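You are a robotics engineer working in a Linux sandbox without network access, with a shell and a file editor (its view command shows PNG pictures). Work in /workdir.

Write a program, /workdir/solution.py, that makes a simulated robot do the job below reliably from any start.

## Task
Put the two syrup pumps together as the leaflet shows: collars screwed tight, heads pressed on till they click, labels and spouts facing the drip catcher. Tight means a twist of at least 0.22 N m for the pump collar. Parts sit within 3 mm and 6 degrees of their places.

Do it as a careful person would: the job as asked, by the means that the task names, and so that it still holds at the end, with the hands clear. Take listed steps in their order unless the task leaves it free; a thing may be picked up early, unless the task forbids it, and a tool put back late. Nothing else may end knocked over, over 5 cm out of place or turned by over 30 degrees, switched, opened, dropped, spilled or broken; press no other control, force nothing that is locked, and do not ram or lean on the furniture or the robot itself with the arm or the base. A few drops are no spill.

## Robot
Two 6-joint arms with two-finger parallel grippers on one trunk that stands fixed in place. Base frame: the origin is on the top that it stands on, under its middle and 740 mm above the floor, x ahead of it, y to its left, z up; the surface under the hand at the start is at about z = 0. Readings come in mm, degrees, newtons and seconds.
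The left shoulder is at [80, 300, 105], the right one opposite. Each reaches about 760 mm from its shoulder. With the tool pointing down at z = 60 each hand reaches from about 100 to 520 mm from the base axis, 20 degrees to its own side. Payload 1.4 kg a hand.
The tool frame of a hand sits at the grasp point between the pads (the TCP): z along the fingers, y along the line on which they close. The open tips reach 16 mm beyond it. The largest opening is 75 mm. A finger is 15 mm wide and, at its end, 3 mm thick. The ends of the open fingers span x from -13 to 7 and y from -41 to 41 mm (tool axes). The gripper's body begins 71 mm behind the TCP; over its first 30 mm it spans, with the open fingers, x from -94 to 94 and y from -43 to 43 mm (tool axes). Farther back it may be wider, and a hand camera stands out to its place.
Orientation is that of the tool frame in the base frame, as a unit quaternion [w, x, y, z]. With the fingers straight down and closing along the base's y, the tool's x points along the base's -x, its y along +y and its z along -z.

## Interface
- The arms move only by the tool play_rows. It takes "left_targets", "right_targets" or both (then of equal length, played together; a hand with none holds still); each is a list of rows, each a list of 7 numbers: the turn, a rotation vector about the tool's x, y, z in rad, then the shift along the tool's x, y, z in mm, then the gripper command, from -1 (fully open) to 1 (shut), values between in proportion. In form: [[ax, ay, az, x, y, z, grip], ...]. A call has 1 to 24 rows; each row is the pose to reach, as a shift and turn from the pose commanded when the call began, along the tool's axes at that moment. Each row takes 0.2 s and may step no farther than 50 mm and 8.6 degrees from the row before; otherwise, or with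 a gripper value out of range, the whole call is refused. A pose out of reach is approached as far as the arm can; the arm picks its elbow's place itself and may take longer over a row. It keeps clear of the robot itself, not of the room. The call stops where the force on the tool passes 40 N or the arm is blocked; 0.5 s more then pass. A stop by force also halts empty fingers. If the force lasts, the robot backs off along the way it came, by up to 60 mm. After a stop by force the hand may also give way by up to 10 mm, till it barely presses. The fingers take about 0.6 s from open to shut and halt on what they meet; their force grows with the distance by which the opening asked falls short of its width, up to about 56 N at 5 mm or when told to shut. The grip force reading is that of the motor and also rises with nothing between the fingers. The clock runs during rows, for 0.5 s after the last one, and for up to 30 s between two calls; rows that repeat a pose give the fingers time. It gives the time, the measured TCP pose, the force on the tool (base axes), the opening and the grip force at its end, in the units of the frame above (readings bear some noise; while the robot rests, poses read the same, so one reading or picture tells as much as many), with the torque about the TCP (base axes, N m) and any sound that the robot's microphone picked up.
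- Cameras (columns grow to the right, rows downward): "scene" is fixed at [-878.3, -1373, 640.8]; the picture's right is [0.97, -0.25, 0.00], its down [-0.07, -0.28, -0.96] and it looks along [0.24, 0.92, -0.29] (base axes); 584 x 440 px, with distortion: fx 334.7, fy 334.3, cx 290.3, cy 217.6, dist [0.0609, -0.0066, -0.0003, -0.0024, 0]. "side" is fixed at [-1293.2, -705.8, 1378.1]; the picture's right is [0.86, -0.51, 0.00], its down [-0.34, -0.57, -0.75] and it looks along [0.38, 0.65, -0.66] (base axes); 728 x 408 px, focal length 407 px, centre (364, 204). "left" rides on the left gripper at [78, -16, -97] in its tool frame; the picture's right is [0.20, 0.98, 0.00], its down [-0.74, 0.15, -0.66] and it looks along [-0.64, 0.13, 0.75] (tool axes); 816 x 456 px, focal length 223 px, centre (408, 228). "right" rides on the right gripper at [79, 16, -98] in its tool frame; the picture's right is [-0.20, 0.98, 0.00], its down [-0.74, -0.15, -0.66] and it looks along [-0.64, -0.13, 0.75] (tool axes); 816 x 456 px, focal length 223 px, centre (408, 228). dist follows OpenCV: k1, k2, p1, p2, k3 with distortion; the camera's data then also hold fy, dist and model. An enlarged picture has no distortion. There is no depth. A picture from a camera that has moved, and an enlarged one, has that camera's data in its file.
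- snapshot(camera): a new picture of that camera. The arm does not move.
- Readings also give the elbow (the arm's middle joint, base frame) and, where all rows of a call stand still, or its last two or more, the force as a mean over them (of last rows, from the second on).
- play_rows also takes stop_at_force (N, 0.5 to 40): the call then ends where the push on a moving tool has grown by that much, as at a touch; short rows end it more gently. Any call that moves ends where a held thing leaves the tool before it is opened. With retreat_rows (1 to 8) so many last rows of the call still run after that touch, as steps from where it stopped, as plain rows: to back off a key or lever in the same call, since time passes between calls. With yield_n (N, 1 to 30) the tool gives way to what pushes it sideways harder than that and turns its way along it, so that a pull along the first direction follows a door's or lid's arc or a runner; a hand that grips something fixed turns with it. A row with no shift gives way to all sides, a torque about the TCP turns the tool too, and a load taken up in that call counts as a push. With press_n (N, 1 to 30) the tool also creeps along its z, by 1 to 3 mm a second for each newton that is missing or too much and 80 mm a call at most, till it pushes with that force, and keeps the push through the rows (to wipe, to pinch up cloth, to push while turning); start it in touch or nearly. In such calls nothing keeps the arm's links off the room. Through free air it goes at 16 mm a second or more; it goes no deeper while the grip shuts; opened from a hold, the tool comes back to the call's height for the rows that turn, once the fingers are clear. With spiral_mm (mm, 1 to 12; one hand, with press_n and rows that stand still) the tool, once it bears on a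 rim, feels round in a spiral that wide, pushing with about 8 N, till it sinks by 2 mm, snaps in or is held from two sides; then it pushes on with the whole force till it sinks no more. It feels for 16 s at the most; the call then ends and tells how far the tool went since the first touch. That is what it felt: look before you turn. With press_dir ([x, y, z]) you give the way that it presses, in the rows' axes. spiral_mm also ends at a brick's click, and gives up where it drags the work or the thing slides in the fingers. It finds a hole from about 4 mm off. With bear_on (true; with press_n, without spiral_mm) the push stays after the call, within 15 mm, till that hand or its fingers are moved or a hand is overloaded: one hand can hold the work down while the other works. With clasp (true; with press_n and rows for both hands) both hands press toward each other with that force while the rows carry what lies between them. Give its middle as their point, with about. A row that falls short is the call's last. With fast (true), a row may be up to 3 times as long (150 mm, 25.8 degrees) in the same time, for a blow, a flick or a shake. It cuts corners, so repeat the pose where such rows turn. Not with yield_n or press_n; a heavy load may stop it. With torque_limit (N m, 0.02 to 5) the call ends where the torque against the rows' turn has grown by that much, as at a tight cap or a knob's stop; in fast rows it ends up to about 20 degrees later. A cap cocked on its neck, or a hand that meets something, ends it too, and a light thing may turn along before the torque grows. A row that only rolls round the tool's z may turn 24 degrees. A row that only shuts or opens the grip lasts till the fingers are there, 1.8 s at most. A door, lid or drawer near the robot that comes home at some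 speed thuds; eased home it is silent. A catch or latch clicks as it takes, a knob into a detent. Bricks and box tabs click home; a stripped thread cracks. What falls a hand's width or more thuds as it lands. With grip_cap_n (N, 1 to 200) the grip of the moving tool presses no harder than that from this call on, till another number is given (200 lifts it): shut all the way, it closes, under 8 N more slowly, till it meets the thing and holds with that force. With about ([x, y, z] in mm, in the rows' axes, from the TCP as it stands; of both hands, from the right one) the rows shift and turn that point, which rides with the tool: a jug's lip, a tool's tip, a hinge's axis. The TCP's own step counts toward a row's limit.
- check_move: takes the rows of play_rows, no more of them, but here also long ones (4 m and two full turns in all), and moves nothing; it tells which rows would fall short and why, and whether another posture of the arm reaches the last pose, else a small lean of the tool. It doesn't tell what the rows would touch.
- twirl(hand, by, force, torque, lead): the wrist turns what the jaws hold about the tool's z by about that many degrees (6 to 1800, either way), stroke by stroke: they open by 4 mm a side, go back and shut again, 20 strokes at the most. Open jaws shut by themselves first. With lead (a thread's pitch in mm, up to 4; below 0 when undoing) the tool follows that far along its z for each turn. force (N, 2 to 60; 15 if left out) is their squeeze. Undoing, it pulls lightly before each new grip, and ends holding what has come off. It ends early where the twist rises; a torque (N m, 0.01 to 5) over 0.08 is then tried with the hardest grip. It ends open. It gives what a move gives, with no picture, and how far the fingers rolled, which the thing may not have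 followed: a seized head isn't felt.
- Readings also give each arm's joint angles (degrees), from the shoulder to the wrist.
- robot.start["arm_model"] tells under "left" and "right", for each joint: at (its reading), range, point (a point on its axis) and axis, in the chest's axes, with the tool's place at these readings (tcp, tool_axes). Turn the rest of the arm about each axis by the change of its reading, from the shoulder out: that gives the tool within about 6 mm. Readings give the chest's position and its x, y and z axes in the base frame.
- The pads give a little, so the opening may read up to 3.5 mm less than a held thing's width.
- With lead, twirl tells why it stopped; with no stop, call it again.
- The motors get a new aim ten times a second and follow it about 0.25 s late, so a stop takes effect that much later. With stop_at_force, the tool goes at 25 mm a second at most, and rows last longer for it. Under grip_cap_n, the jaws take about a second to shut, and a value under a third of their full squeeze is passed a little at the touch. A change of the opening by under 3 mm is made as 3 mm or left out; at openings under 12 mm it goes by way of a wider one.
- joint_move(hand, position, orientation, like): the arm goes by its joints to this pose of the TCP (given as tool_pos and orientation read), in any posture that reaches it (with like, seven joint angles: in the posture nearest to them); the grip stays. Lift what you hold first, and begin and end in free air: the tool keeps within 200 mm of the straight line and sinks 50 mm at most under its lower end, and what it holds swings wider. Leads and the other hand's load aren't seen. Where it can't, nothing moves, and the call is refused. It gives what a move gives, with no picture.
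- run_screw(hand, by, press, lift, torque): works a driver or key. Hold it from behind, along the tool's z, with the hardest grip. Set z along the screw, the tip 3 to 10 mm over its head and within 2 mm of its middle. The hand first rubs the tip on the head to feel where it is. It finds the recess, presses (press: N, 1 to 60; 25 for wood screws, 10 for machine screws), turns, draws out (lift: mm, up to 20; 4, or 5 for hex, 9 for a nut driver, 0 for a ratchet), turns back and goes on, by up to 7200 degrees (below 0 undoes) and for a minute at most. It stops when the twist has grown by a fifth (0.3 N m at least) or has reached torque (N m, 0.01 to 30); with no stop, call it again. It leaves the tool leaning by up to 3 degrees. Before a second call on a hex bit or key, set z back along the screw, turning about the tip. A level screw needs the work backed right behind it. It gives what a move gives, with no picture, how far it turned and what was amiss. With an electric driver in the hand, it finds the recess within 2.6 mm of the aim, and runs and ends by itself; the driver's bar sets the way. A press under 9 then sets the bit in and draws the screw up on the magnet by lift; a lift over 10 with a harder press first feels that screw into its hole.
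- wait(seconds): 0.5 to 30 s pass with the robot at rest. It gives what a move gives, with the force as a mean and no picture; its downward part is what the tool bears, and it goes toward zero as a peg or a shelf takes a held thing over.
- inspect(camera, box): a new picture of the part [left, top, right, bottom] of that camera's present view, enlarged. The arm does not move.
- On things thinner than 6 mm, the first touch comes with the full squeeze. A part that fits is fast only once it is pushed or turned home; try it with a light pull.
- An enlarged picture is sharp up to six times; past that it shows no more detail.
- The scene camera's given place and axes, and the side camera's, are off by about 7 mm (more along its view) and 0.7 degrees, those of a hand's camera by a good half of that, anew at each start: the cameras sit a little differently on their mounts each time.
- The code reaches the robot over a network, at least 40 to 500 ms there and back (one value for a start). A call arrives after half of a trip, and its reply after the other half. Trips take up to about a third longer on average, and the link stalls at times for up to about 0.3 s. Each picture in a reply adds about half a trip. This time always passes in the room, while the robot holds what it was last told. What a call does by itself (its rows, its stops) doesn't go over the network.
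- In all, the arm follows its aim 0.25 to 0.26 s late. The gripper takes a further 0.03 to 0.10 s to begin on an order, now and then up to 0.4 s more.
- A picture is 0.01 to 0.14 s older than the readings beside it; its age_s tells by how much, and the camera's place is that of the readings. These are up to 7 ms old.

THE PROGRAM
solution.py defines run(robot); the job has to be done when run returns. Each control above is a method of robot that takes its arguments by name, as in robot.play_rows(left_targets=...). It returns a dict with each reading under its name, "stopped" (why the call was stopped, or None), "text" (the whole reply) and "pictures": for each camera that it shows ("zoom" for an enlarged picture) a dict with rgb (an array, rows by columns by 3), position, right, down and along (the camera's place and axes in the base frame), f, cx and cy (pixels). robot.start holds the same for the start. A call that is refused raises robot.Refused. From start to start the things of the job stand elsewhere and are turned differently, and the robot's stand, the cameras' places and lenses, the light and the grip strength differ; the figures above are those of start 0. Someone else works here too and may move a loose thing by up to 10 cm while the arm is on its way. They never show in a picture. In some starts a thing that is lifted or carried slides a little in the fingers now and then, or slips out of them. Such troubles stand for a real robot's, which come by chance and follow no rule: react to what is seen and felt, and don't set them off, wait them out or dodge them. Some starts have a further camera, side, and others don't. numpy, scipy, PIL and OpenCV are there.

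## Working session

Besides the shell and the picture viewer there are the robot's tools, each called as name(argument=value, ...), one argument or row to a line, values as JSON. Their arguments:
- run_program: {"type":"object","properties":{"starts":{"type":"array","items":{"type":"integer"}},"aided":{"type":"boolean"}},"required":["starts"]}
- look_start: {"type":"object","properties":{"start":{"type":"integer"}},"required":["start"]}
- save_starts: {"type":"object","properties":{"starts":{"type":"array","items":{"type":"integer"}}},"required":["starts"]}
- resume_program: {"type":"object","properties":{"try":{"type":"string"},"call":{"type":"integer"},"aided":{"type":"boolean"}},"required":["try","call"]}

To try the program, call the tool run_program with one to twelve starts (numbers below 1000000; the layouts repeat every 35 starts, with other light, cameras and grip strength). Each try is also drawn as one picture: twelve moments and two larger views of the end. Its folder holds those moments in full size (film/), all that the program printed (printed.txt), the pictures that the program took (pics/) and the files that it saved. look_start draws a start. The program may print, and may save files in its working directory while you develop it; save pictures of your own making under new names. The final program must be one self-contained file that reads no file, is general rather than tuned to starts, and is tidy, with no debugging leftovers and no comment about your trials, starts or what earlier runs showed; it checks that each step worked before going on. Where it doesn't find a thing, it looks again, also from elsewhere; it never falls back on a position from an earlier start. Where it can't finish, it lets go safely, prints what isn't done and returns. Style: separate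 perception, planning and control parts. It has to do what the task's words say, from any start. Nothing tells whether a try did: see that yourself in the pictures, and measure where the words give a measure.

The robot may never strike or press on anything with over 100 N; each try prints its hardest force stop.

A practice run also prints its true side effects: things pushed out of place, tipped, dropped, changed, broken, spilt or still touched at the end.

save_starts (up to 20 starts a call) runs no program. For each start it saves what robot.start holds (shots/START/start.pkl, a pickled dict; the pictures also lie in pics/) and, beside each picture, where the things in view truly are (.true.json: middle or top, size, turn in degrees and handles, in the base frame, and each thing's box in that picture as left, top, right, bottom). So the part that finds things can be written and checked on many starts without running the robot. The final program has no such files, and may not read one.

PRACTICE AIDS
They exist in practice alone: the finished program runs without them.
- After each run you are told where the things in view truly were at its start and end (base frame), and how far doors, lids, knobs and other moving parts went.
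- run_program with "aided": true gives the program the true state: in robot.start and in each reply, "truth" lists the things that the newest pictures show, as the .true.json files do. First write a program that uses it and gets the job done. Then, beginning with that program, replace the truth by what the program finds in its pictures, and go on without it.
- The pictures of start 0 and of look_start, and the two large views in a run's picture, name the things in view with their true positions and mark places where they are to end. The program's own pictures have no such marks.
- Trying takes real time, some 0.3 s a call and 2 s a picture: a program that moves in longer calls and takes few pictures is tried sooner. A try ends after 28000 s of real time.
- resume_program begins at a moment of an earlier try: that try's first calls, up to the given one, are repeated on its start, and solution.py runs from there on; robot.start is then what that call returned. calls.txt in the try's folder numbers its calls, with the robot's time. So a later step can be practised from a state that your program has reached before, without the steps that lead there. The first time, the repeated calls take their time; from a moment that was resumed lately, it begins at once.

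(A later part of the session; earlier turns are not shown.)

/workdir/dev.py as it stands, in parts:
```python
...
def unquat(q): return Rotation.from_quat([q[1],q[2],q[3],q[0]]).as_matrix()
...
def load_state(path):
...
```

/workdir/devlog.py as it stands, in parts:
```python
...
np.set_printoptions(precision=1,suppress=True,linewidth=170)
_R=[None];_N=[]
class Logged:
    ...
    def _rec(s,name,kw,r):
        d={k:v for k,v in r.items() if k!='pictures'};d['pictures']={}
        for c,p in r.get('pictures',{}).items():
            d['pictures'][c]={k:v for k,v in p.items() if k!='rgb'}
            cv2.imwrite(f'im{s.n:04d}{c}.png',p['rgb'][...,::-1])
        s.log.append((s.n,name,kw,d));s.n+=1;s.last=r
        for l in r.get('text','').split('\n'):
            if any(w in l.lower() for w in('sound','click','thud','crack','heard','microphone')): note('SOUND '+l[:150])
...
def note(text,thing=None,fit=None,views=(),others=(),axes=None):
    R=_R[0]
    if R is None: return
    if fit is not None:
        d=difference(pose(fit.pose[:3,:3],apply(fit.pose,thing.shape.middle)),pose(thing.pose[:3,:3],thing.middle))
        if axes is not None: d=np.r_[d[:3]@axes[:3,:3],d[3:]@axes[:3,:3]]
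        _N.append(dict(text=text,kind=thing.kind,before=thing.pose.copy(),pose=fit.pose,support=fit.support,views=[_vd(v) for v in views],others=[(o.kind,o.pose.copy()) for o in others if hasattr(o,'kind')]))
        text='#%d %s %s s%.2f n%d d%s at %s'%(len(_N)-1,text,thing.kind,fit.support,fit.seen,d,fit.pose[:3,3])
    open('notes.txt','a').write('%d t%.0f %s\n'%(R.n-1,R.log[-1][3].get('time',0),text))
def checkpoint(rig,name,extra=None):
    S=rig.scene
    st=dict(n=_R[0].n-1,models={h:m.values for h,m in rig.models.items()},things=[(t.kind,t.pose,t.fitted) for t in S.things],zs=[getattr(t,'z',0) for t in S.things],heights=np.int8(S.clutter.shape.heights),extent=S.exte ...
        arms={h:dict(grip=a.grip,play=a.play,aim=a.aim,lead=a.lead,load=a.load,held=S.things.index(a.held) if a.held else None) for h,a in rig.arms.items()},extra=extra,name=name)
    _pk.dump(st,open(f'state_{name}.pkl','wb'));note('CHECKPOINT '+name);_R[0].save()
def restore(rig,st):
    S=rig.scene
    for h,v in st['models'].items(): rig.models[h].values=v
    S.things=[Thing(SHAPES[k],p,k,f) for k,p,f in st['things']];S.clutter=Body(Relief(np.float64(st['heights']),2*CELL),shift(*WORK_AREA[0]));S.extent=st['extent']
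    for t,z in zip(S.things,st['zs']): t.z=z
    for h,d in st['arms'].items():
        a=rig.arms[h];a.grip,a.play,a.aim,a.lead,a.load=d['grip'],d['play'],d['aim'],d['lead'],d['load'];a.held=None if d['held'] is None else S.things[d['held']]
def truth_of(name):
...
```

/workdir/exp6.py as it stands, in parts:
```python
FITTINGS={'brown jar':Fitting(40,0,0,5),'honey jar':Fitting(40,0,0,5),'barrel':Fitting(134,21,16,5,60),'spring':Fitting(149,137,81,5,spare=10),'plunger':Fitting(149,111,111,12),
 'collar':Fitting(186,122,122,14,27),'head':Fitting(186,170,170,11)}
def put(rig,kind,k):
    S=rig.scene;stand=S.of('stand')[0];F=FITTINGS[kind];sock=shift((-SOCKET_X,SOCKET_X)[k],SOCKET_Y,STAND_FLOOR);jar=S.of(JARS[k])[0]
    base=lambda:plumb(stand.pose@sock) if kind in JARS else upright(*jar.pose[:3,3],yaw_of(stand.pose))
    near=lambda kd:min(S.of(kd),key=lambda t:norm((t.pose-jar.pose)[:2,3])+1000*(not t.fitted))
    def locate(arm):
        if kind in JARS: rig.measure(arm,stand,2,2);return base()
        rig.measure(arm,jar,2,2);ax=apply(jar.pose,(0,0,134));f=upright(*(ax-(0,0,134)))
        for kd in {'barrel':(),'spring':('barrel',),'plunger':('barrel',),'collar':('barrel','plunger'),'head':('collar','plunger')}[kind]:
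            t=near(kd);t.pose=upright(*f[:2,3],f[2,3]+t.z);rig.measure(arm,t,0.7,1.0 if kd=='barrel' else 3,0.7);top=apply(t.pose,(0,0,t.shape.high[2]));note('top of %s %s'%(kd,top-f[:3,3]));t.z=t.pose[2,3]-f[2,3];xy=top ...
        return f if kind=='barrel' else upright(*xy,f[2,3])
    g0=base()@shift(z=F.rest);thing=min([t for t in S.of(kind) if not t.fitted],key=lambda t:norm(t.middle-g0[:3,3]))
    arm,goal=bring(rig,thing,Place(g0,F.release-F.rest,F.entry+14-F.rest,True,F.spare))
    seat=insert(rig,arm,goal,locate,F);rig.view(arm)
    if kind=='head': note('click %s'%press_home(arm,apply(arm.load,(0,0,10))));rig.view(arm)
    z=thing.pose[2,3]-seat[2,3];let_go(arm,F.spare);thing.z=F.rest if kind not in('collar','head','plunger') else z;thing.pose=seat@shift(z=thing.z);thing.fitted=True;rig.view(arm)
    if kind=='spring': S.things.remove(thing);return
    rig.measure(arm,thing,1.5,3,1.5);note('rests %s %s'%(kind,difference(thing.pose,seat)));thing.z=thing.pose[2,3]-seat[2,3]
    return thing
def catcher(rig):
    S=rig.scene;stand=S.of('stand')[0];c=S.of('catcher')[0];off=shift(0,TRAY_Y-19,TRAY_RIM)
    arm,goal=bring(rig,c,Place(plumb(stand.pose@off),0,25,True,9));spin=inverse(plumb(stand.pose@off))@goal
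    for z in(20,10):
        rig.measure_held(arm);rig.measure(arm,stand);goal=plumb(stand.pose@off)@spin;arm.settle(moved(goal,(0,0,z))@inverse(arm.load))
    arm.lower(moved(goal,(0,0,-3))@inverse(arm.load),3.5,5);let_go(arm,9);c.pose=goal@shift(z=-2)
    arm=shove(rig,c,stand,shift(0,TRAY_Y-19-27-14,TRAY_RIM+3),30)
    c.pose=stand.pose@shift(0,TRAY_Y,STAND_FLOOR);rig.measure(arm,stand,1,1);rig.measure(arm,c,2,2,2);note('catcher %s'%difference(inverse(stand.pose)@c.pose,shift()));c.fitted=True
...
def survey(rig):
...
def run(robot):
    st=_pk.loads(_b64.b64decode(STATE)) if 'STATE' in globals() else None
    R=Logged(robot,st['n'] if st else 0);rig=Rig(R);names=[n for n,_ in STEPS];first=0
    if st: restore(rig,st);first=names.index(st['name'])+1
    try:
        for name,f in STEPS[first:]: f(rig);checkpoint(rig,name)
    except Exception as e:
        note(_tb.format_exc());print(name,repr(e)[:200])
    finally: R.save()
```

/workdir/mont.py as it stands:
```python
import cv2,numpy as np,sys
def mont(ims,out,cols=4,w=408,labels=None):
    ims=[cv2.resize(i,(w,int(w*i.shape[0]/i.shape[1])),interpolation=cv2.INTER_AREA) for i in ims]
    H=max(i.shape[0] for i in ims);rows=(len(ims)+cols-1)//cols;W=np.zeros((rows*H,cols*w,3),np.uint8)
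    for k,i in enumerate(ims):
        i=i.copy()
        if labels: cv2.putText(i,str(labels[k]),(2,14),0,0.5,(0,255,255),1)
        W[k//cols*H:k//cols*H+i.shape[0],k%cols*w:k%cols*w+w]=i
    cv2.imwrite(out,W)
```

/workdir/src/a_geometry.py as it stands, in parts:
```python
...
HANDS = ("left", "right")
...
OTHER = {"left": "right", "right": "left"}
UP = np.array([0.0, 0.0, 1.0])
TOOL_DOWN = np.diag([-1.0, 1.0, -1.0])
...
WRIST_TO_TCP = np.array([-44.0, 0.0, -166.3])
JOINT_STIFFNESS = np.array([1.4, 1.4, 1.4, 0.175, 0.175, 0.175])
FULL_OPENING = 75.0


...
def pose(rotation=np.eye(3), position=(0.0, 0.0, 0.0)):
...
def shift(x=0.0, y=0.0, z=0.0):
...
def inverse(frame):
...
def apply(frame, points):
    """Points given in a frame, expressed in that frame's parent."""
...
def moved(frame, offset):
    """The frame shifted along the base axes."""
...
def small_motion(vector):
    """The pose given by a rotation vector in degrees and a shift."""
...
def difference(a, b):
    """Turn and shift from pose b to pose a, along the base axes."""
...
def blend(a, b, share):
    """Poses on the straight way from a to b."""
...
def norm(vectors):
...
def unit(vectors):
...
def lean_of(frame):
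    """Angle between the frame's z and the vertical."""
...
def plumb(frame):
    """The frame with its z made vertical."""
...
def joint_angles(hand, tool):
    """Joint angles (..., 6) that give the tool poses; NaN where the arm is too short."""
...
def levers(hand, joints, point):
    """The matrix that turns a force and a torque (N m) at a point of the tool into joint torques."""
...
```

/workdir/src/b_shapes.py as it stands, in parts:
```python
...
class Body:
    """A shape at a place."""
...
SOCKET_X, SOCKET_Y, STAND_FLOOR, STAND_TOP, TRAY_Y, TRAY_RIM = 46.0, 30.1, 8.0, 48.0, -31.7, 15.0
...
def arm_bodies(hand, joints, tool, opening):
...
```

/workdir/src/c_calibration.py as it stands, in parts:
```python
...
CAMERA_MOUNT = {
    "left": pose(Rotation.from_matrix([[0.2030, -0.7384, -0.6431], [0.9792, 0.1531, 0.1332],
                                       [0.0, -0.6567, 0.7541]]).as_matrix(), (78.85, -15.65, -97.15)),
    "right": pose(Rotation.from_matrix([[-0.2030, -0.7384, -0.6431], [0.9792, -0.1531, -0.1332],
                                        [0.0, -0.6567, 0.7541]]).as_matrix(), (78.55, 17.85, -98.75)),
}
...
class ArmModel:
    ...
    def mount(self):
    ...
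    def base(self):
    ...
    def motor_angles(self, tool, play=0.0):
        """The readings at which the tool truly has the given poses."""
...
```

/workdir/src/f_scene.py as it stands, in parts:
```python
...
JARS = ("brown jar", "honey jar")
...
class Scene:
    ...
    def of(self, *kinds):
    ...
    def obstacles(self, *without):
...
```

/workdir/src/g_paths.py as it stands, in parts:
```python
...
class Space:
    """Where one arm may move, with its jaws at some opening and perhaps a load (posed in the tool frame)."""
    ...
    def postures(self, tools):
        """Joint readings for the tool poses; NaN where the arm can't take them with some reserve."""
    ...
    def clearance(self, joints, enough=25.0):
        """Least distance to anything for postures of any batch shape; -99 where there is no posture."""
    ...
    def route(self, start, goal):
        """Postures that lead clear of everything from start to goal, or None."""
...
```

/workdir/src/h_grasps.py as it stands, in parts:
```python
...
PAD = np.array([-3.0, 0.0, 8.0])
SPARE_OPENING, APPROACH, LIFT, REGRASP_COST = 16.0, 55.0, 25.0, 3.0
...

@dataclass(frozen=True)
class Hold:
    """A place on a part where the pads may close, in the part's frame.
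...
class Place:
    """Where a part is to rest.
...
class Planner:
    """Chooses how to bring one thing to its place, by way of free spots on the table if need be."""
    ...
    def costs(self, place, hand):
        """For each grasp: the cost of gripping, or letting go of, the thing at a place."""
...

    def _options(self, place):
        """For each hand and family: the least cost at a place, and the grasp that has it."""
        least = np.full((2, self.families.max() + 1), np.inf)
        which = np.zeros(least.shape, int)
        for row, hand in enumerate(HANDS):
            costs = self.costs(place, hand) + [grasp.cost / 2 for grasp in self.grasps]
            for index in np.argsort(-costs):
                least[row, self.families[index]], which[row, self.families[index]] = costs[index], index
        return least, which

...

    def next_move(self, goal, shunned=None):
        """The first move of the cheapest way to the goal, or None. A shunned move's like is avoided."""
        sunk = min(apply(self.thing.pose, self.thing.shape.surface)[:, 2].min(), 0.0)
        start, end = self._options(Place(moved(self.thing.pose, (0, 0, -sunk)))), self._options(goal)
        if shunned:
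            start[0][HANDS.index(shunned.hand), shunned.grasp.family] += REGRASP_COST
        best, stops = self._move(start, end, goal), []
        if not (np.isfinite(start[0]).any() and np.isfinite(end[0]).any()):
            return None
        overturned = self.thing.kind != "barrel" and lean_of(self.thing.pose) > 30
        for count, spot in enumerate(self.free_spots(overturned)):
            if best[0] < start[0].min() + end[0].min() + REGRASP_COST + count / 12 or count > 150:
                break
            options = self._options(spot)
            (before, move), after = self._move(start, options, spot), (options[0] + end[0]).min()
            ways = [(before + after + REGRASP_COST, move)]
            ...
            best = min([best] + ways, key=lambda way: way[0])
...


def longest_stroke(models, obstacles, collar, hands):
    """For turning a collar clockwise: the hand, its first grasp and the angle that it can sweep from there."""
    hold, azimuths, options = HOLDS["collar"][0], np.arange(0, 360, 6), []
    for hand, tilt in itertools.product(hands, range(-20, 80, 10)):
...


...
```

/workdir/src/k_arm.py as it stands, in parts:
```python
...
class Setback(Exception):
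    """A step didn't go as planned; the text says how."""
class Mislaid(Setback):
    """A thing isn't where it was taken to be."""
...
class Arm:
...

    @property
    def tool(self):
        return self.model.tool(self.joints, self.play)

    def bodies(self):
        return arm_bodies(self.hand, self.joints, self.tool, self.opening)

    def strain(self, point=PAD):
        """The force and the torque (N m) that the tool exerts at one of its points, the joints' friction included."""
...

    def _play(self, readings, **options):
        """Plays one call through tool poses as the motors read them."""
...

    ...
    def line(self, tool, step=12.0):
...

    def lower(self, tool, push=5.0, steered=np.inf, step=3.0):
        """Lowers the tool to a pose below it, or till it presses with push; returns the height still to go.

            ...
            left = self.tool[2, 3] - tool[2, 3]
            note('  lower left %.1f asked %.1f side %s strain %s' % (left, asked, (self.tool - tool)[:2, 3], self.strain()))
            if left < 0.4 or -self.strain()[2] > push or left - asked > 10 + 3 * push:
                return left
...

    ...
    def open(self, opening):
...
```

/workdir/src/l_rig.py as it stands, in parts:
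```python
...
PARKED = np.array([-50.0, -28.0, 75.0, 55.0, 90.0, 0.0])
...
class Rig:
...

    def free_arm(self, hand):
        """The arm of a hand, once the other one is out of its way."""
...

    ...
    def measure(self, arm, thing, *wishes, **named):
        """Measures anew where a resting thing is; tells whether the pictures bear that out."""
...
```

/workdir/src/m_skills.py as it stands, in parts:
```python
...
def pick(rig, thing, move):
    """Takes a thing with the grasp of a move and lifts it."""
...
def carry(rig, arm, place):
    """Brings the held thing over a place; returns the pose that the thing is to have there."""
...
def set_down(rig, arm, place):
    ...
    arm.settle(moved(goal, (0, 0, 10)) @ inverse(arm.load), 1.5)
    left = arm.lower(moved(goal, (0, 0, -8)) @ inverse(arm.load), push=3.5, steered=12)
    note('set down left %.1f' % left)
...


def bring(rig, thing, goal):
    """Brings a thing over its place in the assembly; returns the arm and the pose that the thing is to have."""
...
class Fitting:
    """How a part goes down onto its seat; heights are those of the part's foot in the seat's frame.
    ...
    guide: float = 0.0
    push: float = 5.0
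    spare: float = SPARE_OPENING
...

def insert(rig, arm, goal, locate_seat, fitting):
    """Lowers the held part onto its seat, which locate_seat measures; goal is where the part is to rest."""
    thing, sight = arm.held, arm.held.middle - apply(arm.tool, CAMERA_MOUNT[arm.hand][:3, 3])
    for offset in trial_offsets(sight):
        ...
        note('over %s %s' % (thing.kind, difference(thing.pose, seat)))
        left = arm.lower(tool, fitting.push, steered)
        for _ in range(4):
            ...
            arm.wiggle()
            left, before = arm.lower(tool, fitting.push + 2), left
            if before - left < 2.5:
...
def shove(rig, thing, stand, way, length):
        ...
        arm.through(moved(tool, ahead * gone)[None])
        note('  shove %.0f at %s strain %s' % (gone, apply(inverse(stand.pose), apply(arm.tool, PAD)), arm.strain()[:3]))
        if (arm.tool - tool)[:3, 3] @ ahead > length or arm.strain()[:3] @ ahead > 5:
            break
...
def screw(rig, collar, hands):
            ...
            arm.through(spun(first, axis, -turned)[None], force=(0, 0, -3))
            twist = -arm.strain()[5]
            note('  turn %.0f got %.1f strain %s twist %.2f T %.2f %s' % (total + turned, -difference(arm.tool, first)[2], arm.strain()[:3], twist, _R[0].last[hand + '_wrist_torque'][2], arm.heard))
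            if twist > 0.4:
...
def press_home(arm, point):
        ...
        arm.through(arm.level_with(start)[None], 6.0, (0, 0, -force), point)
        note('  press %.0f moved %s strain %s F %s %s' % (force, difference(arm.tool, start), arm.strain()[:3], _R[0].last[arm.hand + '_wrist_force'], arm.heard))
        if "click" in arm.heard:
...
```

```bash
cd /workdir && cat >> dev.py <<'E'
def lags(run):
    "per play call: n, hand, joints read, joints commanded, previous commanded, reply, kw"
    L=pickle.load(open(f'runs/{run}/log.pkl','rb'));rd=lambda r,h:pose(unquat(r[h+'_orientation']),r[h+'_tool_pos']);cmd={h:rd(L[0][3],h) for h in HANDS};out=[]
    for n,name,kw,r in L[1:]:
        for h in HANDS:
            if h+'_targets' in kw and name=='play_rows':
                row=np.array(kw[h+'_targets'][-1]);c0=cmd[h];cmd[h]=cmd[h]@small_motion(np.r_[np.degrees(row[:3]),row[3:6]]);T=rd(r,h)
                out.append((n,h,joint_angles(h,T),joint_angles(h,cmd[h]),joint_angles(h,c0),r,kw))
                if r['stopped']: cmd[h]=T
    return out
E
cat > dbg2.py <<'E'
exec(open('dev.py').read())
for run in ('015_start0','015_start1','015_start4','015_start8'):
    Lg=lags(run)
    for h in HANDS:
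        D=np.array([(c-q) for n,hh,q,c,c0,r,kw in Lg if hh==h and (n<320 if run[-1]=='4' else n<190)])
        print(run,h,len(D),'p50',np.median(np.abs(D),0),'p90',np.percentile(np.abs(D),90,0))
for n,h,q,c,c0,r,kw in lags('015_start4'):
    if 308<=n<=330 or 356<n<369: print(n,'step',c-c0,'lag',c-q,'F',r[h+'_wrist_force'])
E
OMP_NUM_THREADS=1 python3 dbg2.py
```

```text
015_start0 left 12 p50 [0.24 0.29 0.34 0.19 0.27 0.24] p90 [0.49 0.53 0.64 0.73 0.52 0.72]
015_start0 right 41 p50 [0.14 0.28 0.24 0.22 0.27 0.2 ] p90 [0.36 0.59 0.78 0.5  0.51 0.4 ]
015_start1 left 78 p50 [0.09 0.23 0.25 0.36 0.24 0.14] p90 [0.24 0.49 0.77 1.07 0.51 0.41]
015_start1 right 71 p50 [0.17 0.18 0.23 0.17 0.1  0.17] p90 [0.32 0.61 0.54 0.43 0.27 0.36]
015_start4 left 228 p50 [0.16 0.23 0.31 0.47 0.17 0.13] p90 [0.38 0.59 0.82 0.97 0.59 0.39]
015_start4 right 20 p50 [0.24 0.26 0.49 0.39 0.26 0.31] p90 [1.05 0.82 1.33 1.37 0.99 0.67]
015_start8 left 135 p50 [0.09 0.18 0.32 0.29 0.17 0.16] p90 [0.33 0.62 0.82 0.9  0.39 0.48]
015_start8 right 12 p50 [0.25 0.26 0.37 0.32 0.24 0.39] p90 [0.88 0.77 1.29 1.11 0.82 0.57]
308 step [ 0.15  0.47 -0.55 -0.44 -0.23  0.13] lag [ 0.01  0.49 -0.47 -0.82 -0.5   0.02] F [-1.8, -1.0, -1.9]
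309 step [ 0.28  0.02  0.05 -0.27 -0.19 -0.08] lag [ 0.22  0.49 -0.46 -0.37 -0.35 -0.07] F [-1.3, -0.5, -0.5]
310 step [ 0.08 -0.    0.02  0.23  0.05 -0.08] lag [ 0.27  0.52 -0.49  0.02 -0.35 -0.09] F [-0.1, -0.1, 0.5]
311 step [ 0.03  0.02 -0.01  0.34  0.01 -0.04] lag [ 0.24  0.39 -0.37  0.21 -0.28 -0.03] F [-0.1, 0.7, 1.1]
312 step [-0.01 -0.08  0.08  0.24  0.06  0.03] lag [ 0.26 -0.09  0.08 -0.37  0.    0.07] F [-1.9, -1.1, -1.6]
315 step [-0.14 -0.49  1.86 -1.35 -0.1  -0.06] lag [ 0.23 -0.43  0.64 -1.03 -0.11  0.13] F [1.0, 0.9, 1.7]
316 step [-0.24 -0.6   0.73 -0.8   0.13  0.12] lag [ 0.06 -0.39  0.36 -0.91  0.05  0.15] F [0.7, 1.8, -0.3]
317 step [-0.2  -0.15  0.03 -0.16  0.16  0.05] lag [-0.12 -0.22  0.17 -0.66  0.07  0.11] F [1.3, 0.6, 0.5]
318 step [-0.14  0.07 -0.12  0.13  0.06 -0.01] lag [-0.24 -0.16  0.06 -0.54  0.14  0.11] F [0.5, -0.9, -0.6]
319 step [-0.14  0.06 -0.11  0.12  0.07 -0.  ] lag [-0.11 -0.14  0.03 -0.46  0.2   0.13] F [1.8, -0.1, -0.2]
320 step [ 0.06 -0.21  0.88 -0.6   0.06  0.01] lag [-0.05 -0.32  0.47 -0.54  0.3   0.09] F [1.8, 1.3, 2.1]
321 step [ 0.06 -0.28  0.93 -0.51  0.09 -0.03] lag [ 0.05 -0.26  0.35 -0.59 -0.    0.07] F [0.5, -0.1, -0.4]
322 step [ 0.08 -0.26  1.06 -0.83 -0.19 -0.03] lag [-0.06 -0.48  0.8  -0.83 -0.18 -0.04] F [0.9, 1.0, 1.3]
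323 step [ 0.  0. -0. -0.  0.  0.] lag [ 0.16 -0.28  0.6  -0.7   0.1   0.16] F [-0.4, 0.6, -2.1]
324 step [ 0.29 -0.06  0.26 -0.2  -0.   -0.  ] lag [ 0.36 -0.24  0.14 -0.32  0.24  0.03] F [0.7, 1.4, 1.8]
325 step [-0.01 -0.23  0.97 -0.73 -0.   -0.  ] lag [ 0.36 -0.31  0.17 -0.36  0.37  0.13] F [1.3, 0.9, 1.4]
326 step [-0.01 -0.22  0.95 -0.73 -0.   -0.  ] lag [ 0.3  -0.28  0.27 -0.5   0.16  0.03] F [1.6, 1.2, 1.5]
327 step [ 0.   -0.21  0.94 -0.72 -0.   -0.  ] lag [ 0.34 -0.44  0.39 -0.52  0.28  0.04] F [1.6, 1.6, 1.5]
328 step [-0.05 -0.2   0.92 -0.72 -0.   -0.  ] lag [ 0.09 -0.2   0.17 -0.36 -0.17 -0.06] F [1.1, 1.9, 2.2]
329 step [ 0.04 -0.19  0.91 -0.72 -0.   -0.  ] lag [ 0.24 -0.24  0.31 -0.71 -0.    0.19] F [0.7, 0.9, 1.3]
330 step [-0.15 -0.18  0.9  -0.71 -0.   -0.  ] lag [ 0.14 -0.37  0.42 -0.67 -0.01  0.1 ] F [1.0, 0.7, 1.1]
357 step [-0.15  0.03  0.65 -0.68 -0.   -0.  ] lag [ 0.19 -0.14  0.49 -0.75  0.15  0.02] F [0.9, 0.6, 0.7]
358 step [-0.04  0.04  0.64 -0.68 -0.   -0.  ] lag [ 0.18 -0.04  0.34 -0.71  0.17  0.04] F [0.7, 0.4, 0.9]
359 step [-0.01  0.05  0.63 -0.68 -0.   -0.  ] lag [ 0.19 -0.03  0.51 -0.88  0.12  0.2 ] F [1.1, 0.6, 1.7]
360 step [-0.01  0.06  0.63 -0.68 -0.   -0.  ] lag [ 0.17  0.04  0.78 -0.74  0.45  0.03] F [0.7, 0.7, 2.4]
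361 step [ 0.01  0.07  0.62 -0.68 -0.   -0.  ] lag [ 0.19  0.06  1.28 -0.95  0.73 -0.05] F [1.3, 1.1, 4.6]
362 step [-0.  0.  0. -0. -0. -0.] lag [ 0.16  0.4   0.66 -0.17  0.72 -0.1 ] F [0.5, 0.3, 2.2]
363 step [ 0.29 -0.12 -1.23  1.34  0.01  0.01] lag [ 0.34  0.29 -0.42  0.66  0.46 -0.1 ] F [-2.1, 0.1, -1.1]
364 step [-0.01  0.06  0.63 -0.68 -0.   -0.  ] lag [ 0.3   0.31  0.24  0.    0.42 -0.14] F [0.8, 0.5, 0.7]
365 step [-0.01  0.07  0.62 -0.68 -0.   -0.  ] lag [ 0.32  0.39  0.75 -0.35  0.58 -0.12] F [0.7, 1.9, 1.6]
366 step [-0.04  0.07  0.61 -0.68 -0.   -0.  ] lag [ 0.28  0.64  0.97 -0.48  0.55 -0.34] F [-0.2, 1.5, 5.4]
367 step [-0.01  0.08  0.6  -0.68 -0.   -0.  ] lag [ 0.3   0.66  1.26 -0.07  1.1  -0.62] F [0.6, 2.0, 5.4]
368 step [-0.04  0.09  0.6  -0.68 -0.   -0.  ] lag [ 0.2   0.78  1.56 -0.1   1.18 -0.6 ] F [0.0, 2.0, 6.4]
```

```bash
cd /workdir && cat > dbg2.py <<'E'
exec(open('dev.py').read());np.set_printoptions(precision=1)
FR=np.array([.25,.4,.5,.55,.3,.25])
def est(h,q,c,pt=PAD): return np.linalg.lstsq(levers(h,q,pt)[:,:3]/(JOINT_STIFFNESS*FR)[:,None],(c-q)/FR,rcond=None)[0]
A=[];B=[]
for run in ('015_start0','015_start1','015_start4','015_start8'):
    for n,h,q,c,c0,r,kw in lags(run):
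        if n>44 and n<(356 if run[-1]=='4' else 190) and np.isfinite(c).all() and np.abs(c-c0).max()<5: A.append(est(h,q,c));B.append(-np.array(r[h+'_wrist_force']))
A,B=np.array(A),np.array(B)
for X in (A,B,(A+B)/2): print(len(X),np.percentile(np.abs(X),[50,90,98],0))
for n,h,q,c,c0,r,kw in lags('015_start4'):
    if 356<n<369: print(n,est(h,q,c),-np.array(r[h+'_wrist_force']))
print(r.keys());print(r['text'][:1500])
E
OMP_NUM_THREADS=1 python3 dbg2.py
```

```text
428 [[0.2 0.1 0.6]
 [0.6 0.4 1.7]
 [1.1 0.9 2.4]]
428 [[1.  0.7 0.7]
 [2.5 1.8 2.1]
 [4.5 2.9 3.8]]
428 [[0.5 0.4 0.5]
 [1.3 1.  1.5]
 [2.3 1.5 2.8]]
357 [ 1.   0.1 -0.5] [-0.9 -0.6 -0.7]
358 [ 1.   0.1 -0.6] [-0.7 -0.4 -0.9]
359 [ 1.2 -0.  -0.7] [-1.1 -0.6 -1.7]
360 [ 1.4  0.2 -1.3] [-0.7 -0.7 -2.4]
361 [ 1.9  0.3 -1.9] [-1.3 -1.1 -4.6]
362 [ 1.5  0.2 -2.1] [-0.5 -0.3 -2.2]
363 [ 0.5 -0.  -1.3] [ 2.1 -0.1  1.1]
364 [ 1.3  0.  -1.8] [-0.8 -0.5 -0.7]
365 [ 2.   0.1 -2.4] [-0.7 -1.9 -1.6]
366 [ 2.7  0.  -3.1] [ 0.2 -1.5 -5.4]
367 [ 2.7  0.3 -3.8] [-0.6 -2.  -5.4]
368 [ 2.9  0.4 -4.1] [-0.  -2.  -6.4]
dict_keys(['stopped', 'text', 'time', 'left_tool_pos', 'left_orientation', 'left_wrist_force', 'left_mean force', 'left_wrist_torque', 'left_opening', 'left_finger_force', 'left_joint angles', 'left_elbow', 'right_tool_pos', 'right_orientation', 'right_wrist_force', 'right_mean force', 'right_wrist_torque', 'right_opening', 'right_finger_force', 'right_joint angles', 'right_elbow', "left joints allow a turn about the tool's z of", 'chest position', 'chest axes', 'truth', 'pictures'])
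time: 1102.6
left_tool_pos: [434.1, 428.4, 260.3]
left_orientation: [0.653, 0.052, 0.747, -0.116]
left_wrist_force: [-0.7, -0.5, -1.4]
left_mean force: [-0.96, -2.18, -3.25]
left_wrist_torque: [0.04, 0.0, 0.03]
left_opening: 30.8
left_finger_force: 22.9
left_joint angles: [-37.9, -14.1, 0.0, 123.1, -7.8, 38.5, -2.7]
left_elbow: [25.1, 273.1, 361.0]
right_tool_pos: [228.6, -501.3, 455.4]
right_orientation: [0.573, 0.325, 0.703, -0.27]
right_wrist_force: [1.2, 0.6, 1.3]
right_mean force: [1.2, 0.12, 1.28]
right_wrist_torque: [-0.06, -0.03, -0.01]
right_opening: 75.0
right_finger_force: 0.1
right_joint angles: [-50.0, -28.3, 0.0, 76.0, 53.8, 89.9, -0.4]
right_elbow: [-8.1, -219.0, 336.9]
left joints allow a turn about the tool's z of: [110.0, -120.0]
chest position: [0.2, 0.1, 105.0]
chest axes: [[1.0, 0.0, 0.0], [0.0, 1.0, 0.0], [0.0, 0.0, 1.0]]
```

```bash
cd /workdir && for s in 1 8; do cut -c1-130 runs/015_start$s/notes.txt | sed -n '/CHECKPOINT survey/,$p' | grep -v "lower\|^ *File\|^    " | head -$((s==1?52:0)); done; cut -c1-130 runs/015_start8/notes.txt | sed -n '/CHECKPOINT brown/,$p' | head -32
```

```text
43 t0 CHECKPOINT survey
43 t0 move catcher right tilt 10 final True
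48 t0 #0 measure catcher s0.77 n191 d[ 0.  -0.  -0.2  0.4 -0.6  0.3] at [286.9 -78.4   0.3]
51 t0 #1 measure catcher s0.75 n191 d[ 0.1 -0.1  0.1 -0.2  0.9 -0.3] at [286.8 -77.5   0.1]
58 t148 gripped 53.6 of 53.2 miss 0.9
60 t0 #2 held catcher s0.71 n181 d[-0.2  0.9 -0.1  0.6  0.4  0.7] at [284.3 -78.3  20.8]
62 t0 #3 held catcher s0.64 n181 d[ 0.5 -0.1  0.1 -0.  -0.6 -0.1] at [ 506.1 -210.1   40.8]
63 t0 #4 measure stand s0.68 n149 d[-0.   0.1  0.2  0.2 -0.7 -0.8] at [ 499.6 -161.1   -0.8]
70 t0 #5 held catcher s0.62 n177 d[ 0.3 -0.1 -0.   0.2 -0.4  0.3] at [ 507.2 -211.1   33.7]
71 t0 #6 measure stand s0.68 n148 d[-0.  -0.1 -0.   0.2 -0.3  0.1] at [ 499.8 -161.4   -0.7]
88 t0 #7 measure stand s0.68 n171 d[-0.1  0.1  0.1 -0.5  0.6  0. ] at [ 499.3 -160.9   -0.7]
98 t201   shove 3 at [ -0.6 -91.3  25.5] strain [6.5 0.7 2.6]
99 t202   shove 6 at [ -0.1 -88.5  25.8] strain [2.3 0.5 1.3]
100 t204   shove 9 at [ -0.3 -83.7  25.9] strain [4.  0.5 1.8]
101 t205   shove 12 at [ -0.1 -81.8  26. ] strain [2.  0.7 1.2]
102 t206   shove 15 at [ -0.  -79.1  25.9] strain [2.2 0.9 1.3]
103 t207   shove 18 at [ -0.2 -76.4  26. ] strain [3.7 1.2 1.7]
104 t209   shove 21 at [ -0.1 -73.6  26. ] strain [-1.   0.5  0.2]
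105 t210   shove 24 at [  0.1 -70.5  26. ] strain [1.8 0.9 1.1]
106 t211   shove 27 at [  0.3 -67.9  26. ] strain [1.1 0.9 1. ]
107 t212   shove 30 at [ -0.  -63.5  26. ] strain [4.1 0.8 1.8]
108 t214   shove 33 at [  0.2 -61.6  26. ] strain [2.7 1.1 1.5]
112 t0 #8 measure stand s0.67 n222 d[ 0.1 -0.1  0.1  0.1  0.8  0. ] at [ 499.4 -160.1   -0.6]
113 t0 #9 measure catcher s0.70 n214 d[-2.  -0.4 -0.   0.6  2.7  0.3] at [ 504.9 -189.8    7.7]
113 t0 catcher [ -2.1   0.   -0.1   0.7 -30.3   8.4]
113 t0 CHECKPOINT catcher
113 t0 move brown jar left tilt 20 final False
118 t0 #10 measure brown jar s0.75 n159 d[-0.   0.1  0.6 -0.6 -0.8 -0.3] at [170.5  93.1  -0.3]
120 t0 #11 measure brown jar s0.77 n157 d[-0.  -0.  -0.   0.   0.2  0.2] at [170.6  93.3  -0.1]
123 t240 gripped 55.4 of 56.0 miss 0.5
125 t0 #12 held brown jar s0.71 n154 d[-0.2 -0.1  0.1 -0.1 -0.5 -0.4] at [169.   95.4  20.9]
127 t0 #13 held brown jar s0.79 n154 d[ 0.1 -0.1  0.2  0.   0.3  0.2] at [185.4  40.7  21.7]
133 t254 set down left 9.1
137 t0 #14 measure brown jar s0.80 n159 d[ 0.  -0.1 -0.1  0.3 -0.4  1. ] at [185.6  37.3   0. ]
137 t0 move brown jar left tilt 50 final True
140 t0 #15 measure brown jar s0.76 n139 d[-0.1  0.2  0.1 -1.6 -0.8 -0.3] at [183.8  36.3  -0.2]
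143 t0 #16 measure brown jar s0.83 n115 d[0.  0.  0.  0.  0.2 0.3] at [183.8  36.5   0.1]
146 t272 gripped 55.4 of 56.0 miss 0.9
148 t0 #17 held brown jar s0.87 n88 d[-0.   0.1  0.1 -0.6 -0.3 -0.2] at [181.8  38.7  19.5]
150 t0 #18 held brown jar s0.82 n84 d[-0.  -0.4 -0.1  0.3  0.   0.1] at [ 447.9 -132.8   57. ]
151 t0 #19 measure stand s0.77 n117 d[-0.1 -0.  -0.1  0.1 -0.4 -0.1] at [ 499.5 -160.5   -0.7]
158 t0 #20 held brown jar s0.81 n84 d[-0.3  0.3 -0.2  0.1 -0.  -0.4] at [ 449.1 -137.9   55.4]
159 t0 #21 measure stand s0.77 n111 d[-0.   0.  -0.1 -0.   0.3  0.4] at [ 499.5 -160.2   -0.3]
164 t292 over brown jar [ 0.  -0.1  0.3  1.5  1.  45.9]
186 t323 in brown jar [-1.  -0.5  0.1  0.  -4.  -0.5]
192 t0 #22 measure brown jar s0.79 n109 d[-0.5  0.1 -0.7 -0.2 -1.8 -0.2] at [ 449.  -140.     7.5]
192 t0 rests brown jar [-0.5  0.1 -0.7 -0.3 -2.4 -0.2]
192 t0 CHECKPOINT brown
192 t0 move honey jar right tilt 30 final False
197 t0 #23 measure honey jar s0.68 n134 d[-0.  -0.1 -0.8  0.3 -0.4 -1. ] at [ 482.2 -326.    -1. ]
200 t0 #24 measure honey jar s0.70 n134 d[-0.1 -0.2  0.1  0.2  0.2  0. ] at [ 482.6 -325.9   -1. ]
207 t357 gripped 55.4 of 56.0 miss 1.1
159 t0 CHECKPOINT brown
159 t0 move honey jar left tilt 40 final False
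162 t0 #18 measure honey jar s0.77 n157 d[ 0.1 -0.1 -1.4  0.6  1.4  0.1] at [484.1  -0.9   0.1]
168 t0 #19 measure honey jar s0.74 n147 d[ 0.  -0.1  0.1 -0.4  0.4  0.3] at [483.9  -0.5   0.4]
174 t308 gripped 55.4 of 56.0 miss 1.6
176 t0 #20 held honey jar s0.76 n117 d[-0.3  0.   0.1 -0.5 -0.5 -0.1] at [483.1   0.2  20. ]
178 t0 #21 held honey jar s0.74 n117 d[-0.1  0.1 -0.   0.4 -0.1 -0.3] at [180.5  99.9  22.2]
180 t318   lower left 17.8 asked 17.8 side [0.2 0.1] strain [-3.9  0.2 -3.2 -0.8 -0.8  0.6]
181 t319   lower left 12.8 asked 14.8 side [-1.3  0.5] strain [ 0.1 -1.   0.4  0.1  0.  -0. ]
182 t321   lower left 10.7 asked 11.8 side [-0.5 -0.6] strain [ 0.5 -1.8  0.2  0.3  0.1 -0.1]
183 t322   lower left 9.0 asked 8.8 side [ 0.6 -1.2] strain [-0.7  0.  -1.7 -0.4 -0.2  0.2]
184 t323   lower left 8.9 asked 5.8 side [ 0.4 -1.2] strain [-4.3 -1.7 -5.2 -0.6 -0.9  0.7]
184 t323 set down left 8.9
188 t0 #22 measure honey jar s0.71 n156 d[ 0.1 -0.1 -0.6  0.7 -0.8  0.7] at [181.   94.3  -0.3]
188 t0 move honey jar right tilt 70 final True
193 t0 #23 measure honey jar s0.82 n74 d[ 0.  -0.   0.9 -0.3 -0.4  0.8] at [180.8  93.9   0.5]
197 t0 #24 measure honey jar s0.74 n75 d[-0.1 -0.1  0.1 -0.1 -0.2  0.3] at [180.8  93.6   0.8]
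205 t359 gripped 55.7 of 56.0 miss 1.9
207 t0 #25 held honey jar s0.80 n67 d[ 0.2  0.1 -0.3 -0.2  0.4 -0.5] at [178.4  87.4  13. ]
209 t0 #26 held honey jar s0.78 n67 d[-0.1 -0.2  0.   0.4  0.   0.1] at [403.1 152.5  60.5]
210 t0 #27 measure stand s0.00 n0 d[0. 0. 0. 0. 0. 0.] at [384.8 201.7  -0.8]
210 t0 #28 measure stand s0.00 n0 d[0. 0. 0. 0. 0. 0.] at [384.8 201.7  -0.8]
214 t0 #29 held honey jar s0.80 n67 d[-0.1 -0.   0.  -0.3  0.2 -0.1] at [409.5 152.2  59.6]
215 t0 #30 measure stand s0.00 n0 d[0. 0. 0. 0. 0. 0.] at [384.8 201.7  -0.8]
215 t0 #31 measure stand s0.00 n0 d[0. 0. 0. 0. 0. 0.] at [384.8 201.7  -0.8]
221 t378 over honey jar [-0.4  0.3  0.2 -0.8 -0.9 43.6]
221 t378   lower left 46.6 asked 46.6 side [-0.2 -0.2] strain [ -4.7 -32.2 -11.5   4.1  -6.4   8.8]
222 t382   lower left 52.3 asked 52.3 side [ 1.3 -2.7] strain [ -3.  -21.5  -9.1   2.7  -4.9   6.3]
222 t382 blocked honey jar [ 0.3 -0.  -0.3  1.4 -2.2 49.3]
225 t0 #32 held honey jar s0.78 n67 d[-0.2 -0.1 -0.1  0.2  0.1  0.3] at [410.9 151.5  61. ]
226 t0 #33 measure stand s0.00 n0 d[0. 0. 0. 0. 0. 0.] at [384.8 201.7  -0.8]
226 t0 #34 measure stand s0.00 n0 d[0. 0. 0. 0. 0. 0.] at [384.8 201.7  -0.8]
```

```bash
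cd /workdir && python3 - <<'E'
p='src/a_geometry.py';s=open(p).read()
s=s.replace('''JOINT_STIFFNESS = np.array([1.4, 1.4, 1.4, 0.175, 0.175, 0.175])
''','''JOINT_STIFFNESS = np.array([1.4, 1.4, 1.4, 0.175, 0.175, 0.175])
JOINT_STICKING = np.array([0.25, 0.4, 0.5, 0.55, 0.3, 0.25])
''')
open(p,'w').write(s)
p='src/k_arm.py';s=open(p).read()
old=s[s.index('    def strain(self'):s.index('    def _play(')]
new='''    def _strain(self, point, unknowns):
        """Those parts of the wrench at a point of the tool that best explain how far the joints stay behind."""
        lag = np.nan_to_num(joint_angles(self.hand, self.aim) - self.joints)
        give = levers(self.hand, self.joints, point)[:, unknowns] / JOINT_STIFFNESS[:, None]
        return np.linalg.lstsq(give / JOINT_STICKING[:, None], lag / JOINT_STICKING, rcond=None)[0]

    def force(self, point=PAD):
        """The force that the tool exerts at one of its points."""
        return self._strain(point, [0, 1, 2])

    def twist(self, point=PAD):
        """The torque (N m) that the tool exerts about the vertical through one of its points."""
        return self._strain(point, [0, 1, 2, 5])[3]

'''
s=s.replace(old,new)
s=s.replace("(self.tool - tool)[:2, 3], self.strain()))","(self.tool - tool)[:2, 3], self.force(point)))")
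s=s.replace("if left < 0.4 or -self.strain()[2] > push or left - asked > 10 + 3 * push:","if left < 0.4 or (-self.force(point)[2] > push and left - asked > 4) or left - asked > 6 + 3 * push:")
s=s.replace("def lower(self, tool, push=5.0, steered=np.inf, step=3.0):","def lower(self, tool, push=3.5, steered=np.inf, step=3.0, point=PAD):")
open(p,'w').write(s)
p='src/m_skills.py';s=open(p).read()
s=s.replace("apply(arm.tool, PAD)), arm.strain()[:3]))","apply(arm.tool, PAD)), arm.force()))").replace("arm.strain()[:3] @ ahead > 5","arm.force() @ ahead > 4")
s=s.replace("twist = -arm.strain()[5]","twist = -arm.twist()").replace("arm.strain()[:3], twist,","arm.force(), twist,").replace("arm.strain()[:3], _R","arm.force(point), _R")
s=s.replace("push=3.5, steered=12)","push=3.0, steered=12)").replace("    push: float = 5.0","    push: float = 3.5")
s=s.replace('''def insert(rig, arm''','''def find_seat(rig, arm, thing, *wishes):
    """Measures a thing below the held part; where that hides it, the hand steps aside for the picture."""
    if rig.measure(arm, thing, *wishes):
        return
    start, aside = arm.tool, unit(np.cross(UP, thing.middle - arm.eye))
    for offset in (aside * side * way + UP * rise for way, rise in ((65, 10), (90, 40)) for side in (1, -1)):
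        space, way = rig.space(arm), blend(start, moved(start, offset), np.linspace(0.2, 1, 5))
        if space.clearance(space.postures(way)).min() > min(space.clearance(arm.joints[None])[0] - 1, 6):
            arm.line(way[-1])
            shown = rig.measure(arm, thing, *wishes)
            arm.line(start)
            if shown:
                return
    raise Mislaid(thing, f"the {thing.kind} isn't where it was")


def insert(rig, arm''')
s=s.replace("thing, sight = arm.held, arm.held.middle - apply(arm.tool, CAMERA_MOUNT[arm.hand][:3, 3])","thing, sight = arm.held, arm.held.middle - arm.eye")
s=s.replace("left = arm.lower(tool, fitting.push, steered)","left = arm.lower(tool, fitting.push, steered, point=guide)").replace("arm.lower(tool, fitting.push + 2), left","arm.lower(tool, fitting.push + 1.5, point=guide), left")
open(p,'w').write(s)
p='src/k_arm.py';s=open(p).read()
s=s.replace('''    def bodies(self):''','''    @property
    def eye(self):
        return apply(self.tool, self.model.mount()[:3, 3])

    def bodies(self):''')
open(p,'w').write(s)
p='exp6.py';s=open(p).read()
s=s.replace("Fitting(134,21,16,5,60)","Fitting(134,35,16,12,60)").replace("rig.measure(arm,stand,2,2);return base()","find_seat(rig,arm,stand,2,2);return base()")
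s=s.replace("(0,0,-3))@inverse(arm.load),3.5,5)","(0,0,-3))@inverse(arm.load),2.5,5)").replace("TRAY_RIM+3),30)","TRAY_RIM+3),28)")
s=s.replace("note(_tb.format_exc());","note(_tb.format_exc());checkpoint(rig,'fail');")
open(p,'w').write(s)
p='devlog.py';s=open(p).read()
s=s.replace("dict(grip=a.grip,","dict(joints=a.joints,opening=a.opening,hold=a.hold and a.hold.__dict__,grip=a.grip,").replace("a.held=None if","a.hold=d['hold'] and Hold(**d['hold']);a.held=None if")
s=s.replace("_R[0].log[-1][3].get('time',0)","_T[0]").replace("R.log[-1][3].get('time',0)","_T[0]").replace("_R=[None];","_T=[0];_R=[None];").replace("s.n+=1;s.last=r","s.n+=1;s.last=r;_T[0]=r.get('time',_T[0])")
open(p,'w').write(s)
E
cat > dbg1.py <<'E'
exec(open('dev.py').read())
S,M,st=load_state('runs/015_start1/state_brown.pkl');L=pickle.load(open('runs/015_start1/log.pkl','rb'));r=[e[3] for e in L if 'right_tool_pos' in e[3]][-1]
q={h:joint_angles(h,pose(unquat(r[h+'_orientation']),r[h+'_tool_pos'])) for h in HANDS};print(q)
jar=S.of('honey jar')[0];load=inverse(M['right'].tool(q['right']))@moved(jar.pose,(0,0,21))
sp=Space(M['right'],S.obstacles(jar)+arm_bodies('left',q['left'],M['left'].tool(q['left']),75),56,Body(jar.shape,load),keep_level=True);print(sp.survey(q['right'][None]))
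stand=S.of('stand')[0];goal=Place(plumb(stand.pose@shift(46,SOCKET_Y,8)),0,54,True)
for i in range(8):
    m=Planner(S,M,jar).next_move(goal);T=moved(m.place.pose,(0,0,m.place.rise))@m.grasp.pose;T0=moved(jar.pose,(0,0,25))@m.grasp.pose;sp.load.pose=inverse(m.grasp.pose);sp=replace(sp)
    a,b=M['right'].motor_angles(np.array([T0,T]));t=time.time();p=sp.route(a,b);print(m.hand,m.place.pose[:2,3],a,b,None if p is None else len(p),'%.1fs'%(time.time()-t))
E
OMP_NUM_THREADS=1 python3 dbg1.py
```

```text
{'left': array([-51.03, -27.73,  74.69,  55.1 ,  88.8 ,  -0.49]), 'right': array([ 13.16,  27.21,  80.37,  70.17, 118.92, -96.59])}
(array([21.83]), array([21.83]))
right [249.57  65.02] [ -4.91  25.72  71.47  65.3   80.49 -22.92] [ 63.26  23.12  74.6   66.27 100.19  37.28] 50 2.3s
right [333.14 -94.79] [ -6.85  16.51  86.61  50.38  75.65 -23.03] [ 44.1    7.98  95.64  65.47 116.4   67.95] 27 0.2s
right [252.77  18.93] [ -6.85  16.51  86.61  50.38  75.65 -23.03] [ 65.23  15.15  86.46  68.2  116.52  70.16] 46 0.2s
right [259.13 -57.84] [ -4.91  25.72  71.47  65.3   80.49 -22.92] [ 51.02   0.23 103.    58.74  96.32  24.23] 40 0.7s
right [218.57 -84.61] [ -4.91  25.72  71.47  65.3   80.49 -22.92] [ 54.82  -9.03 111.39  61.2   99.22  33.61] 47 0.7s
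right [225.82 120.67] [ -6.85  16.51  86.61  50.38  75.65 -23.03] [ 71.71  24.88  74.02  57.5  107.36  38.48] 42 1.6s
right [180.22 -79.83] [ -4.91  25.72  71.47  65.3   80.49 -22.92] [ 61.66 -13.75 115.24  60.14  95.54  22.29] 35 1.2s
right [281.66 -88.5 ] [ -6.85  16.51  86.61  50.38  75.65 -23.03] [ 51.86   1.9  102.05  67.98 117.23  74.01] 31 0.4s
```

```bash
cd /workdir && python3 - <<'E'
p='src/h_grasps.py';s=open(p).read()
s=s.replace('''    def _options(self, place):
        """For each hand and family: the least cost at a place, and the grasp that has it."""''','''    def _dislike(self, hand, shunned):
        """For each grasp: an added cost for being like those of some moves that went wrong."""
        gaps = [norm(difference(self.frames, move.grasp.pose)) for move in shunned if move.hand == hand]
        return sum(4 * np.exp(-(gap / 30) ** 2) for gap in gaps)

    def _options(self, place, shunned=()):
        """For each hand and family: the least cost at a place, and the grasp that has it."""''')
s=s.replace("costs = self.costs(place, hand) + [grasp.cost / 2 for grasp in self.grasps]","costs = self.costs(place, hand) + [grasp.cost / 2 for grasp in self.grasps] + self._dislike(hand, shunned)")
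s=s.replace('''    def next_move(self, goal, shunned=None):
        """The first move of the cheapest way to the goal, or None. A shunned move's like is avoided."""''','''    def next_move(self, goal, shunned):
        """The first move of the cheapest way to the goal, or None. The like of shunned moves is avoided."""''')
s=s.replace("self._options(Place(moved(self.thing.pose, (0, 0, -sunk)))), self._options(goal)","self._options(Place(moved(self.thing.pose, (0, 0, -sunk))), shunned), self._options(goal)")
s=s.replace('''        if shunned:
            start[0][HANDS.index(shunned.hand), shunned.grasp.family] += REGRASP_COST
''','')
s=s.replace('''

def longest_stroke''','''
    def can_carry(self, move, in_the_way):
        """Whether there is a way from where the thing rests to the place of a move."""
        space = Space(self.models[move.hand], self.obstacles + in_the_way, move.grasp.hold.width,
                      Body(self.thing.shape, inverse(move.grasp.pose)), keep_level=self.thing.kind in JARS)
        ends = np.array([moved(self.thing.pose, (0, 0, LIFT)), moved(move.place.pose, (0, 0, move.place.rise))])
        joints = space.model.motor_angles(ends @ move.grasp.pose)
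        return np.isfinite(joints).all() and space.route(*joints) is not None


def longest_stroke''')
open(p,'w').write(s)
p='src/m_skills.py';s=open(p).read()
old=s[s.index('def bring('):s.index('@dataclass(frozen=True)\nclass Fitting')]
new='''def choose_move(rig, thing, goal, shunned):
    """The next move toward a goal; it is added to the shunned ones, in case it goes wrong."""
    planner = Planner(rig.scene, rig.models, thing)
    for _ in range(8):
        move = planner.next_move(goal, shunned)
        if move is None:
            break
        shunned.append(move)
        if planner.can_carry(move, rig.parked_bodies(OTHER[move.hand])):
            return move
    raise Setback(f"there is no way to bring the {thing.kind} to its place")


def bring(rig, thing, goal, shunned):
    """Brings a thing over its place in the assembly; returns the arm and the pose that the thing is to have."""
    for _ in range(5):
        move = choose_move(rig, thing, goal, shunned)
        note('move %s %s tilt %.0f final %s' % (thing.kind, move.hand, lean_of(move.grasp.pose @ pose(TOOL_DOWN)), move.place.final))
        arm = pick(rig, thing, move)
        if move.place.final:
            return arm, carry(rig, arm, goal)
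        set_down(rig, arm, move.place)
        shunned.clear()
    raise Setback(f"there is no good grasp to fit the {thing.kind} with")


'''
s=s.replace(old,new);open(p,'w').write(s)
p='src/l_rig.py';s=open(p).read()
s=s.replace('''    def free_arm(self''','''    def parked_bodies(self, hand):
        return arm_bodies(hand, PARKED, self.models[hand].tool(PARKED), FULL_OPENING)

    def free_arm(self''');open(p,'w').write(s)
p='exp6.py';s=open(p).read()
s=s.replace("True,F.spare))","True,F.spare),[])").replace("0,25,True,9));","0,25,True,9),[]);");open(p,'w').write(s)
E
./build.sh devlog.py exp6.py; OMP_NUM_THREADS=1 python3 mock.py 008_start1
```

```text
collar0 Setback("the collar doesn't get tight")
008_start1 sim 1633 s, 784 calls, cpu 31 s
```

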